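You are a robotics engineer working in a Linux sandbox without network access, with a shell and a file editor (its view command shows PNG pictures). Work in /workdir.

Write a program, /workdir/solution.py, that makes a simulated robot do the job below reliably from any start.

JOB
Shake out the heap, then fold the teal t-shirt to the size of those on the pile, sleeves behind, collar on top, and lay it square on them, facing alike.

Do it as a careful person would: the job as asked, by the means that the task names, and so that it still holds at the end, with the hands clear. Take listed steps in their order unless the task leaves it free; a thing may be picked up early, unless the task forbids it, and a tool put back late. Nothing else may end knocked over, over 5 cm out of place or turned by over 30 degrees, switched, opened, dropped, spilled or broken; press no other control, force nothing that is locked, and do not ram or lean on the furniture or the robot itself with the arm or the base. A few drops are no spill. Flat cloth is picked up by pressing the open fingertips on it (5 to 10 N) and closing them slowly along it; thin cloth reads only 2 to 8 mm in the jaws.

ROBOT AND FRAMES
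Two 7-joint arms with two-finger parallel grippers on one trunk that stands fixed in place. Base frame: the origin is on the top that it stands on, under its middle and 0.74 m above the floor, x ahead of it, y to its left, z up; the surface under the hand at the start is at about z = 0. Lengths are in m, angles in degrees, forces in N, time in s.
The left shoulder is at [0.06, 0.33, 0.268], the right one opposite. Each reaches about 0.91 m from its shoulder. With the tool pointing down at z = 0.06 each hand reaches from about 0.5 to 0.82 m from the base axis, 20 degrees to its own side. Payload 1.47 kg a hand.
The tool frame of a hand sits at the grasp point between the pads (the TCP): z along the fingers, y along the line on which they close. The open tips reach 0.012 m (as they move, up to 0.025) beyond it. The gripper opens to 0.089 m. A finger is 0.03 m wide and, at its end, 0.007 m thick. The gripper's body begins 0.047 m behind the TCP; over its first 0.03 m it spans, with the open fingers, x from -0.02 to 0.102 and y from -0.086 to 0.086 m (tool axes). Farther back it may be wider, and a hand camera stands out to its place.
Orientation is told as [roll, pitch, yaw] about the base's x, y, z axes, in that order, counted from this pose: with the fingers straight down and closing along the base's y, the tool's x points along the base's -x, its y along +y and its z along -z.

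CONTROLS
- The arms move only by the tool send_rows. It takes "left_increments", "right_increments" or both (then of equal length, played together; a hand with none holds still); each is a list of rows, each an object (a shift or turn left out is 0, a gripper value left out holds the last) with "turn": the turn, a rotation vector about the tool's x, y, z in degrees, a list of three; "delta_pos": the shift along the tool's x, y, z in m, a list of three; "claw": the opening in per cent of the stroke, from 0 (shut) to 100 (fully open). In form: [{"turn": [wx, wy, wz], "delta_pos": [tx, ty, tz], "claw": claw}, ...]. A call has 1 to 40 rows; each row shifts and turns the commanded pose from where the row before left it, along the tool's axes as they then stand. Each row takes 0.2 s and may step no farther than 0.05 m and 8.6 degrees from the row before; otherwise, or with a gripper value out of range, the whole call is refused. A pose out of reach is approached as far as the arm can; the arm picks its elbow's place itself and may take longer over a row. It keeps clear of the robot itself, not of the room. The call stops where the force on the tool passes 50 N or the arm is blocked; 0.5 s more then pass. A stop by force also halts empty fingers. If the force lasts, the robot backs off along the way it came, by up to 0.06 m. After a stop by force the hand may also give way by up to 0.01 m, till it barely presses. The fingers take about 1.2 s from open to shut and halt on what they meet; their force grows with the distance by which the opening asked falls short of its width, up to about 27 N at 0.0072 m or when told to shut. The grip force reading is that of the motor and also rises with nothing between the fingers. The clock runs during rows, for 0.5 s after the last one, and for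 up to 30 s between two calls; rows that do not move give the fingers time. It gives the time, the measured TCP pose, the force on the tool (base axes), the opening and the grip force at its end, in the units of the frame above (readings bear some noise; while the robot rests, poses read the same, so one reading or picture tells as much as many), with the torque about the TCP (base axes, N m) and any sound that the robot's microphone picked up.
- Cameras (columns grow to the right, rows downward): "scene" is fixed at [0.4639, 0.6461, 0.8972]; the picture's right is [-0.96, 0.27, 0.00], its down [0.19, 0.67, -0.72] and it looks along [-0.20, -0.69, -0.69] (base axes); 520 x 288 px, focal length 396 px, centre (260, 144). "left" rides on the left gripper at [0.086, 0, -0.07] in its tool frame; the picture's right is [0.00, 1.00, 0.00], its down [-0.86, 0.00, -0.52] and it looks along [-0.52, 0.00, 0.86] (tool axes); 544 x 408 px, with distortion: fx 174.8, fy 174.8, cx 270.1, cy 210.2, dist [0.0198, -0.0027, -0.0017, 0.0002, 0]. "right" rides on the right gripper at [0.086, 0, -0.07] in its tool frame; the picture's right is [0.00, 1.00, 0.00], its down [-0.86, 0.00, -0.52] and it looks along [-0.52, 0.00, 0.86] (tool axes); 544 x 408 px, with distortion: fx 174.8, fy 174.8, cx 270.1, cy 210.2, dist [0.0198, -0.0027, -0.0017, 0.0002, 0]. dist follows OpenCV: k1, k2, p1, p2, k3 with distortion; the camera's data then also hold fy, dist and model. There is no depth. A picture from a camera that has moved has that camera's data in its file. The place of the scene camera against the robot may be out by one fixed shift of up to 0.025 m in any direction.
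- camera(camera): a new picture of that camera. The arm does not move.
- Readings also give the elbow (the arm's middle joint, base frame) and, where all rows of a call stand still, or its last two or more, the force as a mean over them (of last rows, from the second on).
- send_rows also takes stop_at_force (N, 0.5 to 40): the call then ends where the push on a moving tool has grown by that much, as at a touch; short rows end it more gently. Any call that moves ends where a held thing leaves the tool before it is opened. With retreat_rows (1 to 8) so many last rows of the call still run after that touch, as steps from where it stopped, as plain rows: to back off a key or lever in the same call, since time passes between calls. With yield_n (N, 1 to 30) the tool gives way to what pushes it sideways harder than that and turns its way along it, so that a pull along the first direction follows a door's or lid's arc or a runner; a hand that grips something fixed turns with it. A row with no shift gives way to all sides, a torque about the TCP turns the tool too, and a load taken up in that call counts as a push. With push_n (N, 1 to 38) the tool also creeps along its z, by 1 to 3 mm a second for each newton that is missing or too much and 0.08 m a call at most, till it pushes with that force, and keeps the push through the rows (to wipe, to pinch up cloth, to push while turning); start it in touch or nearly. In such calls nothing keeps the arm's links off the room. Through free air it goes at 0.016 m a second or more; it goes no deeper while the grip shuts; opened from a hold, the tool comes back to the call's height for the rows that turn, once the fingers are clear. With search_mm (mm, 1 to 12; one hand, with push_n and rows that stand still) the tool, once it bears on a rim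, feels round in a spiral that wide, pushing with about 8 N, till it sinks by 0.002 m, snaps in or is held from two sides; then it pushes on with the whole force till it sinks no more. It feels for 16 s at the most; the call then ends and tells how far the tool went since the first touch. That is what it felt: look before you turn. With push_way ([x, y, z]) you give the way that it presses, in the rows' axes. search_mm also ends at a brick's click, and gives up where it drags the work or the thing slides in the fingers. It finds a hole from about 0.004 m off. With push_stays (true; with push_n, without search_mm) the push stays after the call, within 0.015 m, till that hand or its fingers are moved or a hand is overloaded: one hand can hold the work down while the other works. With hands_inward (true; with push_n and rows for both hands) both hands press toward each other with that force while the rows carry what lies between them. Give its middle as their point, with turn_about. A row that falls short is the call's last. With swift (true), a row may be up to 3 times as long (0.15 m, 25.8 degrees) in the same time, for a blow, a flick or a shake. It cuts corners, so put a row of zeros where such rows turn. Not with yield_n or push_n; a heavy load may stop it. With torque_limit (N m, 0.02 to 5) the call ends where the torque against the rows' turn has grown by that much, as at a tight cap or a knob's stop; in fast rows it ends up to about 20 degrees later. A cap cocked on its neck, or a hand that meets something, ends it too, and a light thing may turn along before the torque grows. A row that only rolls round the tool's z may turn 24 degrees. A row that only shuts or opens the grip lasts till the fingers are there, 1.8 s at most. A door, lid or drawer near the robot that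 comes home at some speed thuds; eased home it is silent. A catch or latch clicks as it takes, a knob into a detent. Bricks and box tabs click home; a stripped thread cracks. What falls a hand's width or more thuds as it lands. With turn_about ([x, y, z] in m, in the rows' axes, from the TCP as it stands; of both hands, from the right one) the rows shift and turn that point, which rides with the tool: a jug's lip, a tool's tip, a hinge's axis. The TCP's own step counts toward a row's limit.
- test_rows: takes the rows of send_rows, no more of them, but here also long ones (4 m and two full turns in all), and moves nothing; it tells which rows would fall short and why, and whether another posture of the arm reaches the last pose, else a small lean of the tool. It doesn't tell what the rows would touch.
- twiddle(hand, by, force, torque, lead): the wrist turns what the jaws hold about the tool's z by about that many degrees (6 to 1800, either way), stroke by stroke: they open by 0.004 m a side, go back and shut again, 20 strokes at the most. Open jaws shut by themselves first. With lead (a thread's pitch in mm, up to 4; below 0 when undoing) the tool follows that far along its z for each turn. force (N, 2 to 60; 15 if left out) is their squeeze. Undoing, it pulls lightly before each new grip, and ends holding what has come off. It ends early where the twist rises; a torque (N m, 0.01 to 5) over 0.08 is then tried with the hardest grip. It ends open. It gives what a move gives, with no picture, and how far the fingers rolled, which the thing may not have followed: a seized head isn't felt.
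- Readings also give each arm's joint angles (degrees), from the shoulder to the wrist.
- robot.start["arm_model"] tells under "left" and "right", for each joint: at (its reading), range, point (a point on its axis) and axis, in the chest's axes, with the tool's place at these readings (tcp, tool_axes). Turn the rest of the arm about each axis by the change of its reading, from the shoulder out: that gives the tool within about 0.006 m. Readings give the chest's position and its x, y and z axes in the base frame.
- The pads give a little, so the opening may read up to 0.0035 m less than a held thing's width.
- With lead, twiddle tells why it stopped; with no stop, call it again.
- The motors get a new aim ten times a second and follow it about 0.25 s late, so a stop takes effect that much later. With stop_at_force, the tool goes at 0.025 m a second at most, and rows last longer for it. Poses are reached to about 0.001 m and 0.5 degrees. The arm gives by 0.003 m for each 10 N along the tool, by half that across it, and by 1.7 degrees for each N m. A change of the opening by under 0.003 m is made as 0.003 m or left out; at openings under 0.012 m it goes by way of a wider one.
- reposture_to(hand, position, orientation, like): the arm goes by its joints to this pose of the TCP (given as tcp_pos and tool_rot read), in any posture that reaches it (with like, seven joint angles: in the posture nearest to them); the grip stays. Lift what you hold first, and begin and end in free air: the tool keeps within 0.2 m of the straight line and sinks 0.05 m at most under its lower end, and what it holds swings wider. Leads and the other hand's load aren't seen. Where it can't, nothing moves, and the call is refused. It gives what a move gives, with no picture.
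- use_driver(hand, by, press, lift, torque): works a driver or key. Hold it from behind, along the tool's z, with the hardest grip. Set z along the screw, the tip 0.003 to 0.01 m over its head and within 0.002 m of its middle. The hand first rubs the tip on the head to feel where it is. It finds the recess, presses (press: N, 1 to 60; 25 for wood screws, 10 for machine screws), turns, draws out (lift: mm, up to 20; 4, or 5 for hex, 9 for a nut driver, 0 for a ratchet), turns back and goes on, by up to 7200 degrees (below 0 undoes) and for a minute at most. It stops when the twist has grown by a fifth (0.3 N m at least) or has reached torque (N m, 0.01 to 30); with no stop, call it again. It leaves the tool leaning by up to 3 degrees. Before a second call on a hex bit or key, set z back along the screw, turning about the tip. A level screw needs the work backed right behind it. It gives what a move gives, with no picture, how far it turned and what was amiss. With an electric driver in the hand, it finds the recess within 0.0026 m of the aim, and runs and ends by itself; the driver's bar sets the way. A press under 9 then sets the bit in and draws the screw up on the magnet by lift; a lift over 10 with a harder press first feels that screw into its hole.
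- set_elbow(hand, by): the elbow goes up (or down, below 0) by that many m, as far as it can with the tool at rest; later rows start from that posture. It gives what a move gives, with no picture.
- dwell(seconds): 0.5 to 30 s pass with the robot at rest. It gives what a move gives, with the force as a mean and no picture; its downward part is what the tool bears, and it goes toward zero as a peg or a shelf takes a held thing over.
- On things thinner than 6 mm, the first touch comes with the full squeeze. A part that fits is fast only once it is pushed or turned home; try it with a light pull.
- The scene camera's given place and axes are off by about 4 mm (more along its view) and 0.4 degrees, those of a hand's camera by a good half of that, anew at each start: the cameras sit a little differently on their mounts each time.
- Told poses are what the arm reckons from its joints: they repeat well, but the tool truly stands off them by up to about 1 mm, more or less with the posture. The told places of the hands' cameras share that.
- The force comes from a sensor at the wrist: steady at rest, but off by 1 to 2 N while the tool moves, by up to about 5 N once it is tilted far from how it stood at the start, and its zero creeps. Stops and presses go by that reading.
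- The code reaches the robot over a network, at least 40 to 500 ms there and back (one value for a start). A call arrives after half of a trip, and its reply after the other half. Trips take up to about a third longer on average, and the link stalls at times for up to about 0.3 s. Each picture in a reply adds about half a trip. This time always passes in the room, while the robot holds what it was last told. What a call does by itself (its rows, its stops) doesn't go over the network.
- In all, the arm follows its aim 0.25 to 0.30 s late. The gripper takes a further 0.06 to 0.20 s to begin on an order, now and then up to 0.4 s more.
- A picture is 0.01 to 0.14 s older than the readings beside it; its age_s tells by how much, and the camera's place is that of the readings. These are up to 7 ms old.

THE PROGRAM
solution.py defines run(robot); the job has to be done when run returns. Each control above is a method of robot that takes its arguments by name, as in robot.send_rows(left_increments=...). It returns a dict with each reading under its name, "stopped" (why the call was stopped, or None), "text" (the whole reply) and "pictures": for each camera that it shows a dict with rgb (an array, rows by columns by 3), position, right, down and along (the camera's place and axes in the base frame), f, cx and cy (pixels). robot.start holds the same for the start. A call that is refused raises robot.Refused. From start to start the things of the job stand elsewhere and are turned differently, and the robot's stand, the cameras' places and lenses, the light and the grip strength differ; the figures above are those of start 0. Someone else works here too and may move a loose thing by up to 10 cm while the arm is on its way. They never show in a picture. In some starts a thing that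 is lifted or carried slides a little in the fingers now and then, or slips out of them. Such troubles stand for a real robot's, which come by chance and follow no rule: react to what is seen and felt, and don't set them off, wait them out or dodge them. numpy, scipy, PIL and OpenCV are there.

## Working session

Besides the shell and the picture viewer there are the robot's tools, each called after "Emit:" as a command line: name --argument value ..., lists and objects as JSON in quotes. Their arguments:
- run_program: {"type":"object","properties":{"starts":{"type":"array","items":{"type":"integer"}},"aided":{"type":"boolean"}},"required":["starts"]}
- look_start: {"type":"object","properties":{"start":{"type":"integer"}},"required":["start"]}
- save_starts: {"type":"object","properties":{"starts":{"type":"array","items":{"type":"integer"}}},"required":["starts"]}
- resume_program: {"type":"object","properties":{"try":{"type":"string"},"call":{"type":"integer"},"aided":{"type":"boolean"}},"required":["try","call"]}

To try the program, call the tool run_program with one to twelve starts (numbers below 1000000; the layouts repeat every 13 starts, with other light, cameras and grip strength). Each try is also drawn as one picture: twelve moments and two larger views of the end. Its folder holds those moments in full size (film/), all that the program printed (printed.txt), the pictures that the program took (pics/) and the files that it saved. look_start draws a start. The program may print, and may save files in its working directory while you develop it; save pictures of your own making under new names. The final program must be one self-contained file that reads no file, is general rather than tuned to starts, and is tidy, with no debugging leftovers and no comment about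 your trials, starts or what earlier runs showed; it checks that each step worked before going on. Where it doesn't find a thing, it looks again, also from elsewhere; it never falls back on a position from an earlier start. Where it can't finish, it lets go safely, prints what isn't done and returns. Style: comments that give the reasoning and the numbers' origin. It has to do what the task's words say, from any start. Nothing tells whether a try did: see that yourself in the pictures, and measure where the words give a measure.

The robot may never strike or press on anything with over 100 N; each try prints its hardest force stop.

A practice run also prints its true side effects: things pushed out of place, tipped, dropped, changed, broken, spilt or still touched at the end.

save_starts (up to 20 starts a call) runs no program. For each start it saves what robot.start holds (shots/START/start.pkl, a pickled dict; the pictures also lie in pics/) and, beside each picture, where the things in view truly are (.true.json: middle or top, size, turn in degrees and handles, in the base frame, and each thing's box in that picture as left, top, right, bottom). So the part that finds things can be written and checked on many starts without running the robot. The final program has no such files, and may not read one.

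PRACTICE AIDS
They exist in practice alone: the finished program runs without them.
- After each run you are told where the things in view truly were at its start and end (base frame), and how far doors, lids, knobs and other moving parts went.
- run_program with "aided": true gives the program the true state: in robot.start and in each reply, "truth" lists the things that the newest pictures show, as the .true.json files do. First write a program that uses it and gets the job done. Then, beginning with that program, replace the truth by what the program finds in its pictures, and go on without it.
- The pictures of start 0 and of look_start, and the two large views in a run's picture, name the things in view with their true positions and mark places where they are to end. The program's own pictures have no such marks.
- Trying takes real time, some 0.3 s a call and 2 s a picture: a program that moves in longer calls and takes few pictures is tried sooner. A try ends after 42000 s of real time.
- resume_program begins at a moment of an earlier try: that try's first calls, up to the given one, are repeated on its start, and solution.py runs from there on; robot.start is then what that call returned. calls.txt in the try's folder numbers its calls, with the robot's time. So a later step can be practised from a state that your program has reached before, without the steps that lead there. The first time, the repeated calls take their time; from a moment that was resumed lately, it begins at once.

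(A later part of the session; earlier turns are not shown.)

View /workdir/dev/m.png

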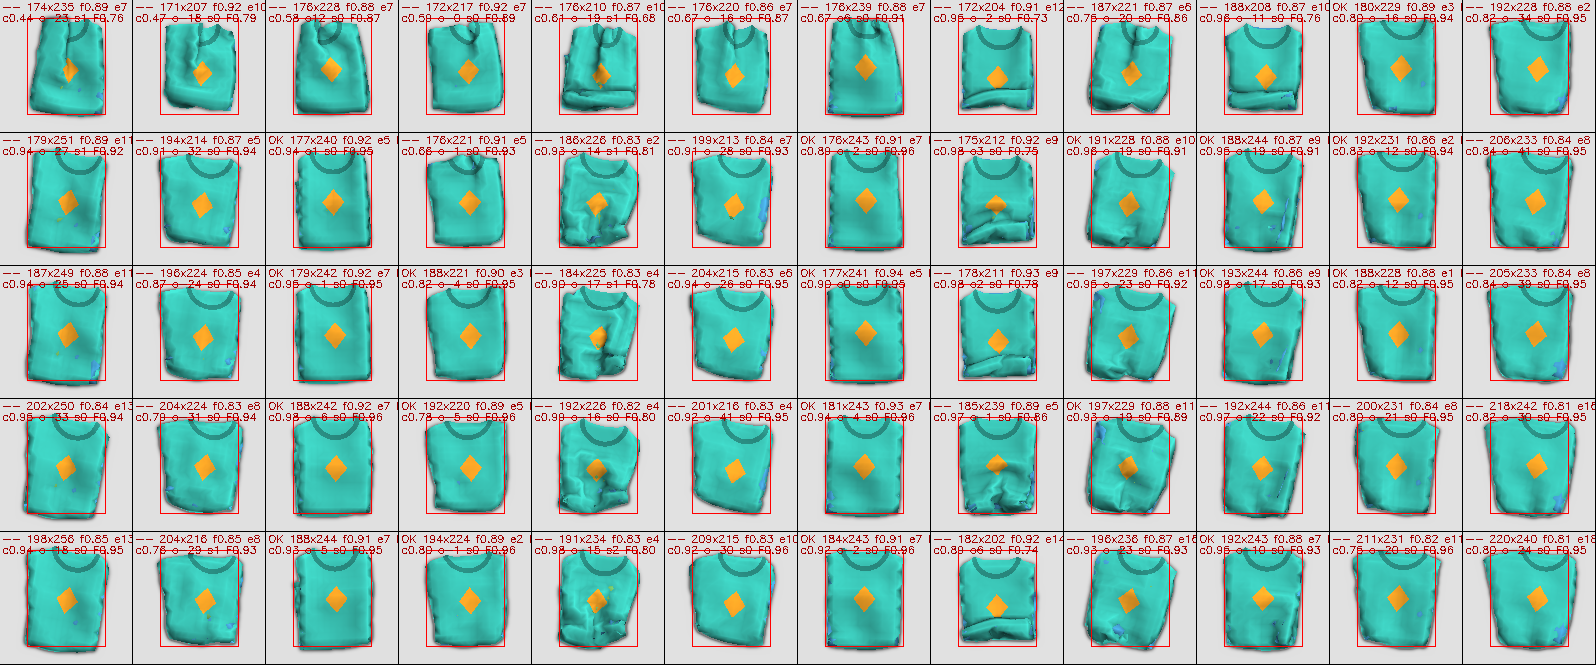

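```bash
cd /workdir/dev; cat src/f_shirt.py; sed -n 6,53p ../sim/ops.py | cut -c1-240
```

```text
# ---------------------------------------------------------------- the shirt's shape

class Outline:
    """The outline of the flat shirt, as measured in top views: x across from its middle, y down
    from the collar's tips. Each stretch is named after the part that it bounds."""

    HALF = [("collar", 0, 0.012), ("collar", 0.033, 0.009), ("collar", 0.052, 0.0),
            ("shoulder", 0.066, 0.013), ("sleeve", 0.136, 0.042), ("sleeve", 0.195, 0.072),
            ("sleeve", 0.247, 0.106), ("sleeve", 0.203, 0.188), ("side", 0.163, 0.180),
            ("side", 0.154, 0.26), ("hem", 0.150, 0.42), (None, 0, 0.42)]
    LENGTH, HALF_WIDTH = 0.42, 0.152
    HALF_SPAN = 0.235    # from the middle to a cuff, less the cloth that a pinch takes up
    PRINT = 0.135        # y of the print on the chest

    def __init__(self):
        points, normals, names = [], [], []
        for (name, *a), (_, *b) in zip(self.HALF, self.HALF[1:]):
            step = np.subtract(b, a)
            count = max(1, round(np.linalg.norm(step) / 0.008))
            points += [a + step * (k + 0.5) / count for k in range(count)]
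            normals += [-across(unit(step))] * count
            names += [name] * count
        self.points = np.vstack([points, np.multiply(points, [-1, 1])])
        self.normals = np.vstack([normals, np.multiply(normals, [-1, 1])])
        self.names = np.array(names * 2)

    def top_edge(self, x):
        """y of the shoulder line at x."""
        return np.interp(abs(x), *np.array([p[1:] for p in self.HALF[:7]]).T)


OUTLINE = Outline()


class Frame:
    """Axes on the table for a flat thing: y runs along down, x a quarter turn to its right.

    So on a shirt that lies face down, x points to its wearer's left."""

    def __init__(self, origin, down):
        self.origin, self.down = np.asarray(origin, float), unit(down)
        self.side = -across(self.down)

    def at(self, x, y):
        return self.origin + np.multiply.outer(x, self.side) + np.multiply.outer(y, self.down)

    def local(self, points):
        return (points - self.origin) @ np.array([self.side, self.down]).T


# The shirt's frame; the sign of x on the side that was matched; how well the outline meets the
# rim in all (0 to 1), and for each part of that side.
Match = namedtuple("Match", "frame side score parts")
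# A corner's place, and the directions in which its two edges lead up to it.
Corner = namedtuple("Corner", "tip out down")


class Cloth:
    """The shirt's silhouette in a top view."""

    def __init__(self, view, mask):
        self.view, self.mask = view, mask
        self.points = view.xy[mask]
        self.area = mask.sum() * CELL ** 2
        self.centre = self.points.mean(0)
        coloured = view.xy[mask & (view.warm > 0.5)]
        self.print = coloured.mean(0) if len(coloured) * CELL ** 2 > 4e-5 else None
        inside, outside = ndimage.distance_transform_edt(mask), ndimage.distance_transform_edt(~mask)
        self.distance = ndimage.gaussian_filter((outside - inside + mask - 0.5) * CELL, 1.0)
        by_depth, by_run = np.gradient(ndimage.gaussian_filter(self.distance, 1.5), CELL)
        self.outward = -by_depth[..., None] * view.room.ahead - by_run[..., None] * view.room.left
        self.rim = mask & (inside < 1.2)

    def tip_near(self, point, inset):
        """Where to pinch the tip at a point of the rim, and the way that it points. The place
        lies inset within the rim, if the tip is wide enough, so that both fingers stand on cloth."""
        away = np.linalg.norm(self.points - point, axis=1)
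        fit = np.minimum(-self.distance[self.mask], inset) - 0.2 * away - (away > away.min() + 2 * inset)
        return self.points[np.argmax(fit)], unit(point - self.points[away < away.min() + 0.07].mean(0))

    def nearest(self, point, inset=0.0):
        """The nearest place that lies at least inset within the rim."""
        lacking = np.maximum(0, inset + self.distance[self.mask])
        return self.points[np.argmin(np.linalg.norm(self.points - point, axis=1) + 10 * lacking)]

    def farthest(self, way):
        reach = self.points @ way
        return self.points[reach > reach.max() - 0.004].mean(0)

    def edge(self, point, out, within=0.05):
        """Where the cloth ends on the line through point along out, over a finger's width."""
        along, beside = ((self.points - point) @ np.array([out, across(out)]).T).T
        near = (np.abs(along) < within)
        ends = [along[near & (np.abs(beside - b) < 0.004)].max(initial=-within) for b in (-0.01, 0, 0.01)]
        return point + out * np.median(ends)

    def corner(self, out, down):
        """The corner that points between out and down, from straight lines through its two edges."""
        tip = self.farthest(unit(out + down))
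        (a, b), (c, d) = ([self.edge(tip - back * way, other) for back in (0.045, 0.11)]
                          for way, other in ((out, down), (down, out)))
        return Corner(crossing([a, c], [b, d]), unit(a - b), unit(c - d))

    def sharpest(self, count=6):
        """Points of the rim with the least cloth around them: most often sleeves and corners."""
        around = ndimage.gaussian_filter(self.mask.astype(np.float32), 0.022 / CELL)[self.rim]
        found = []
        for point in self.view.xy[self.rim][np.argsort(around)]:
            if len(found) < count and all(np.linalg.norm(point - other) > 0.05 for other in found):
                found.append(point)
        return found

    def agreement(self, placings, slack):
        """How well each point of the outline meets the rim (0 to 1), for placings (n by 3: the
        collar's place and the heading toward the hem)."""
        down = direction(placings[:, 2]).T
        axes = np.stack([-across(down.T).T, down], 1)
        points = placings[:, None, :2] + OUTLINE.points @ axes
        facing = (self.view.at(self.outward, points) * (OUTLINE.normals @ axes)).sum(-1)
        return np.exp(-(self.view.at(self.distance, points) / slack) ** 2) * np.clip((facing - 0.6) / 0.3, 0, 1)

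    def match(self, out=None):
        """The side of the shirt that lies flattest; in doubt the one toward out."""
        return max((self.match_side(side) for side in (-1, 1)),
                   key=lambda match: match.score + 0.1 * (out is not None and match.side * match.frame.side @ out > 0))

    def match_side(self, side):
        """Lays the outline on the silhouette so that most of one side meets the rim. Collar,
        shoulder and sleeve count most, as folds may mimic the straight parts."""
        own = OUTLINE.points[:, 0] * side > 0
        weights = {"collar": (2, 2), "shoulder": (1, 2), "sleeve": (0.3, 1.5), "side": (0, 0.7), "hem": (0.3, 0.7)}
        weight = np.array([weights[name][int(mine)] for name, mine in zip(OUTLINE.names, own)])
        rim, outward = self.view.xy[self.rim][::3], self.outward[self.rim][::3]
        facing = np.degrees(np.arctan2(outward[:, 1], outward[:, 0]))
        # The middles of collar and cuff are tried at each point of the rim.
        placings = []
        for mark in ([0, 0.012], [side * 0.225, 0.147]):
            k = np.argmin(np.linalg.norm(OUTLINE.points - mark, axis=1))
            for turn in range(-20, 21, 5):
                down = facing + turn + 90 - heading(OUTLINE.normals[k])
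                offset = OUTLINE.points[k, 0] * direction(down - 90) + OUTLINE.points[k, 1] * direction(down)
                placings.append(np.column_stack([rim - offset.T, down]))
        placings = np.vstack(placings)
        steps = np.stack(np.meshgrid(*[[-1, 0, 1]] * 3), -1).reshape(-1, 3) * [1, 1, 250]
        for keep, step, slack in ((60, 0.006, 0.014), (30, 0.004, 0.011), (10, 0.002, 0.009), (4, 0.001, 0.009)):
            best = placings[np.argsort(self.agreement(placings, slack) @ weight)[-keep:]]
            placings = (best[:, None] + step * steps).reshape(-1, 3)
        best = placings[np.argmax(self.agreement(placings, 0.009) @ weight)]
        meets = self.agreement(best[None], 0.012)[0]
        return Match(Frame(best[:2], direction(best[2])), side, meets @ weight / weight.sum(),
                     {name: meets[(OUTLINE.names == name) & own].mean() for name in weights})

    def flap_on_top(self, match):
        """The direction of the crease, where the shirt is folded from the matched corner of its
        hem to the other sleeve and the hem's part lies on top; else None."""
        frame, side = match.frame, match.side
        if match.parts["side"] < 0.2 or self.view.at(self.mask, frame.at(-side * 0.06, 0.37)):
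            return None
        tip, armpit = self.farthest(unit(frame.down + 0.7 * side * frame.side)), frame.at(-side * 0.158, 0.15)
        beyond = side * across(unit(tip - armpit))
        first, second = (self.edge(armpit + share * (tip - armpit), beyond, 0.08) for share in (0.2, 0.75))
        crease = unit(second - first)
        # The flap's side seam then casts a thin shadow, which is sought within 0.04 m of its place.
        shifts, along = np.arange(-0.04, 0.041, 0.002), np.linspace(0, 1, 30)
        x = -side * (OUTLINE.HALF_WIDTH + shifts[:, None, None] * (1 - along) + shifts[:, None] * along)
        light = np.log(self.view.rgb[..., 1] + 5.0)
        before, on, after = (self.view.at(light, first + mirrored(frame.at(x + off, 0.23 + 0.14 * along) - first, crease))
                             for off in (-0.005, 0, 0.005))
        # It darkens the cloth by 5 to 12 per cent; smooth cloth varies by under 2.
        return crease if np.percentile((before + after) / 2 - on, 30, axis=-1).max() > 0.035 else None


def collar_place(view, frame):
    """The neck's place in frame, if the collar's front seam shows near its origin; else None.

    The seam is an arc of 0.056 m about the neck, a tenth darker than the cloth beside it."""
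    light = np.log(view.rgb[..., 1] + np.float32(5))
    places = np.mgrid[-0.046:0.047:CELL, -0.024:0.049:CELL].reshape(2, -1).T
    arc = direction(np.linspace(25, 155, 25)).T

    def along(radius):
        rows, columns = view.cell(frame.at(*(places[:, None] + radius * arc).T)).astype(np.float32).T
        return cv2.remap(light, columns, rows, cv2.INTER_LINEAR)

    dark = np.max([np.clip((along(r - 0.005) + along(r + 0.005)) / 2 - along(r), -0.08, 0.08).mean(1)
                   for r in (0.051, 0.056, 0.061)], 0)
    note("collar", dark=dark.max())
    return places[dark.argmax()] if dark.max() > 0.035 else None


class Sheet:
    """The shirt as it lies face up, its hem roughly along down and its unfolded side along out.

    The frame starts between the collar's tips; side is the sign of x toward out."""

    def __init__(self, cloth, down, out):
        self.cloth = cloth
        rough = Frame(cloth.print - OUTLINE.PRINT * down, down)
        self.collar = collar_place(cloth.view, rough)
        middle = 0 if self.collar is None else self.collar[0]
        x, y = rough.local(cloth.points).T
        neck = rough.at(middle, np.mean([y[np.abs(x - middle - tip) < 0.02].min(initial=0.1) for tip in (-0.05, 0.05)]))
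        self.corner = cloth.corner(out, down)
        self.frame = Frame(neck, self.corner.tip - OUTLINE.HALF_WIDTH * self.corner.out - neck)
        self.side = np.sign(out @ self.frame.side)

    def faults(self):
        """How far it is from lying flat, in several respects; over 1 is too far."""
        frame, cloth, corner = self.frame, self.cloth, self.corner
        places = self.side * np.linspace(-0.05, 0.11, 9)
        hem = np.array([frame.local(cloth.edge(frame.at(x, OUTLINE.LENGTH), frame.down, 0.06))[1] for x in places])
        return {"collar": 2 * (self.collar is None),
                "length": abs(hem[:6].mean() - OUTLINE.LENGTH - 0.005) / 0.026,
                "hem": np.ptp(hem - np.polyval(np.polyfit(places, hem, 1), places)) / 0.016,
                "corner": abs(corner.out @ corner.down) / 0.3,
                "print": abs(frame.local(cloth.print)[0]) / 0.03}

    def crease(self):
        """A frame on the folded side's edge, level with the neck, and how far the edge strays from it."""
        frame, rows = self.frame, np.linspace(0.06, 0.39, 12)
        edge = np.array([frame.local(self.cloth.edge(frame.at(-self.side * 0.1, y), -self.side * frame.side, 0.08))[0] for y in rows])
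        slope, offset = np.polyfit(rows, edge, 1)
        return Frame(frame.at(offset, 0), frame.down + slope * frame.side), np.abs(edge - offset - slope * rows).max()


class Strip:
    """The shirt with both its sides folded under; down tells roughly where its hem lies."""

    def __init__(self, cloth, down):
        self.frame = Frame(cloth.centre, down)
        for _ in range(2):
            x, y = self.frame.local(cloth.points).T
            self.length = np.ptp(y) + CELL
            # The rounded ends are left out.
            rows = y.min() + self.length * np.linspace(0.12, 0.92, 30)
            edges = np.array([np.percentile(x[np.abs(y - row) < 0.005], (0, 100)) for row in rows])
            slope, offset = np.polyfit(rows, edges.mean(1), 1)
            self.frame = Frame(self.frame.at(offset + slope * y.min(), y.min()), self.frame.down + slope * self.frame.side)
        reach = (edges - (offset + slope * rows)[:, None]) * [-1, 1] + CELL / 2
        # The upper half will be the top, and the lower one may be narrower.
        self.width = 2 * np.median(reach[:15].mean(1))
        self.uneven = max(reach.max() - self.width / 2, self.width / 2 - reach[:15].min())
        self.collar = collar_place(TopView(cloth.view.room, cloth.view.shots, 0.018), self.frame)
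def bend(P,p,n,r):
    """valley fold: what lies beyond p along n goes over an axis at height r"""
    n=np.r_[n,0]/np.linalg.norm(n); s=(P-np.r_[p,0])@n+np.pi*r*.4; a=np.clip(s/(.8*r),0,np.pi); rest=np.maximum(s-.8*np.pi*r,0); q=r-P[:,2]; k=s>0
    Q=P+np.outer(q*np.sin(a)-rest-s,n); Q[:,2]=r-q*np.cos(a); return np.where(k[:,None],Q,P)
def ideal(W=.18,taper=.005,fold=None,up=True,at=(.4,-.25),off=0):
    """collar at x=at[0]-.21, hem toward +x"""
    reset(face=-1,at=(0,0)); P=state().astype(float)
    P=bend(P,(-.16,W/2+.003+off),(taper,.36),.005); P=bend(P,(-.16,-W/2-.003+off),(taper,-.36),.0075)
    if fold: P=bend(P,(fold-.21,0),(1,0),.0155)
    if up: P=P*[1,-1,-1]; P[:,2]+=.001-P[:,2].min()
    reset(P+np.r_[at,0]); wait(.6)
def clamp(name,xy,yaw,depth=.04):
    """flat fingers pointing along yaw with their tips at xy; pose: heading=yaw, lean 0"""
    p=np.r_[xy[:2],.001,yaw,0,0]; R=axes(p); r=[]
    for s in np.arange(0,depth,.011):
        for y in(-.012,0,.012): Ls=layers(p[:3]+R@[-s,y,0]); r+=[(-s,y,z-p[2],(len(Ls)/2-k)*PAR['th']+.012,t,*w) for k,(z,t,w) in enumerate(Ls)]
    r=np.array(r); h=S.hands[name]=dict(pose=p,mid=p,aim=p,loc=r[:,:3].copy(),tri=r[:,4].astype(int),w=r[:,5:],at=p[:3]+r[:,:3]@R.T)
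    for f in np.linspace(0,1,10): h['loc'][:,2]=r[:,2]*(1-f)+f*r[:,3]; tick()
def carry(toward,hang,lift_pitch=0,end_pitch=0,peel=1,o=None,tag=''):
    """the held packet reaches hang toward heading toward; lifts, lays on a pile centred afterwards"""
    p=pos('R'); d=dirv(toward); q=p[:2]+d*hang*peel
    move(.14,R=[(*(.4*p[:2]+.6*q),hang*.6,0,*(-d*lift_pitch/2)),(*q,hang+.09,0,*(-d*lift_pitch))]); wait(.6); S.fixed=[box([*q,0],np.eye(3),[1,1,.051],.014,PAR['mup'])]
    if o is not None: o.append(picture(size=(.32,.32),px=.0024,el=0,az=toward+90,text=tag))
    move(.1,R=[(*q,hang+.06),(*(q-d*hang/2),hang/2+.07,0,*(-d*(lift_pitch+end_pitch)/2)),(*(q-d*hang),.07,0,*(-d*end_pitch))]); release()
    at=(X[:,:2].min(0)+X[:,:2].max(0))/2; d=judge(at,0)
    if o is not None: o.append(picture(at,(.32,.32),px=.0024,az=90,rect=pile(at,0),text=jtxt(d)))
    return d
def hoist(depth,z,widest=.37,mid=.42,shake=1,slack=.015):
    l,r=pos('L'),pos('R'); w=np.linalg.norm(l-r); tl,tr=np.array([mid-w/2,-depth,z]),np.array([mid+w/2,-depth,z]); turn=-np.degrees(np.arctan2(*(r-l)[1::-1]))
    move(.3,L=[(*(.6*l+.4*tl)[:2],.2,.4*turn),(*tl,turn)],R=[(*(.6*r+.4*tr)[:2],.2,.4*turn),(*tr,turn)])
    move(.04,2.5,L=[(mid-widest/2,)],R=[(mid+widest/2,)]); w=pos('R')[0]-pos('L')[0]-slack; move(.05,L=[(mid-w/2,)],R=[(mid+w/2,)])
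    if shake: both(.3,*[(depth-.06,z-.01),(depth,z)]*2)
def both(sp,*P,R=None):
    f=lambda n,P:[(pos(n)[0],-p[0],p[1])+((S.hands[n]['aim'][3]-S.hands[n].get('yaw0',S.hands[n]['aim'][3]),0,p[2]) if len(p)>2 else ()) for p in P]
    move(sp,L=f('L',P),R=f('R',R or P))
def near_side(): return 1 if where(.1,.2)[1]<where(-.1,.2)[1] else -1
def head(u,v): d=where(u+.02*0,v)-where(u-np.sign(u)*.05,v); return np.degrees(np.arctan2(d[1],d[0]))
def flip():
    s=near_side(); pinch(L=(where(s*.125,.06),head(s*.125,.06)),R=(where(s*.132,.40),head(s*.132,.4)))
    hoist(.42,.395); both(.03,(.42,.372)); wait(.5); both(.18,(.35,.31),(.16,.11),(.06,.012)); release()
def doubleback(W=.173,extra=.012,taper=.013):
    s=near_side(); x=W/2+.006; pinch(L=(where(s*x,.048),head(s*x,.06)),R=(where(s*(x-taper),.40),head(s*x,.4)))
    hang=.235+x; h=W+extra; st=.11+hang-h; hoist(st,hang+.035,.38); both(.03,(st,hang+.012)); wait(.5)
    way=lambda g:[(st-.065,hang-.05),(.11+(h-g)/2,g),(.11+(h+g)/2-.06,.045),(.11+(h+g)/2+.005,.015,35)]
    both(.12,*way(h),R=way(h-2*taper)); release()
def strip():
    P=state(); a,b=P[:,0].min(),P[:,0].max(); E=np.array([np.percentile(P[np.abs(P[:,0]-x)<.01,1],(0,100)) for x in a+(b-a)*np.linspace(.12,.92,30)])
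    return a,b,np.median(E[:15,1]-E[:15,0]),E.mean(),where(0,.02)[1]-E[:15].mean()
```

```bash
cd /workdir; ls dev dev/src; wc dev/src/*
```

```text
dev:
all.sh
big.py
build.sh
common.py
crop.py
dbg.py
diag.pkl
e1.py
e2.py
e3.py
e4.py
e5.py
e6.py
e7.py
ed.py
endt.py
fake.py
fake2.py
flap.py
flap2.py
harness.py
lib0.py
m.png
m0.png
m1.png
m2.png
m_left.png
m_right.png
m_scene.png
mkh.py
mont.py
mt.py
o0.png
o1.png
o1.py
odd.py
old
ph.py
piles.pkl
pin.py
rooms.pkl
seq.py
sm.py
src
st.py
start9.py
t1.py
t10.py
t11.py
t12.py
t13.py
t14.py
t15.py
t16.py
t17.py
t18.py
t19.py
t2.py
t20.py
t21.py
t22.py
t23.py
t24.py
t25.py
t26.py
t27.py
t28.py
t3.py
t30.py
t31.py
t4.py
t5.py
t6.py
t7.py
t8.py
t9.py
tf.py
tf2.py
tr.py
var1.py
vcat.py
viz.py
vs.py
why.py

dev/src:
a_geometry.py
b_pictures.py
c_body.py
d_sight.py
e_steps.py
f_shirt.py
g_pile.py
h_worker.py
i_job.py
   258   1709  12439 dev/src/a_geometry.py
    92    637   4524 dev/src/b_pictures.py
   445   2893  24382 dev/src/c_body.py
   135    846   7158 dev/src/d_sight.py
    89    643   4369 dev/src/e_steps.py
   245   1720  13578 dev/src/f_shirt.py
    79    513   4046 dev/src/g_pile.py
   197   1117  10056 dev/src/h_worker.py
   412   2807  23886 dev/src/i_job.py
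  1952  12885 104438 total
```

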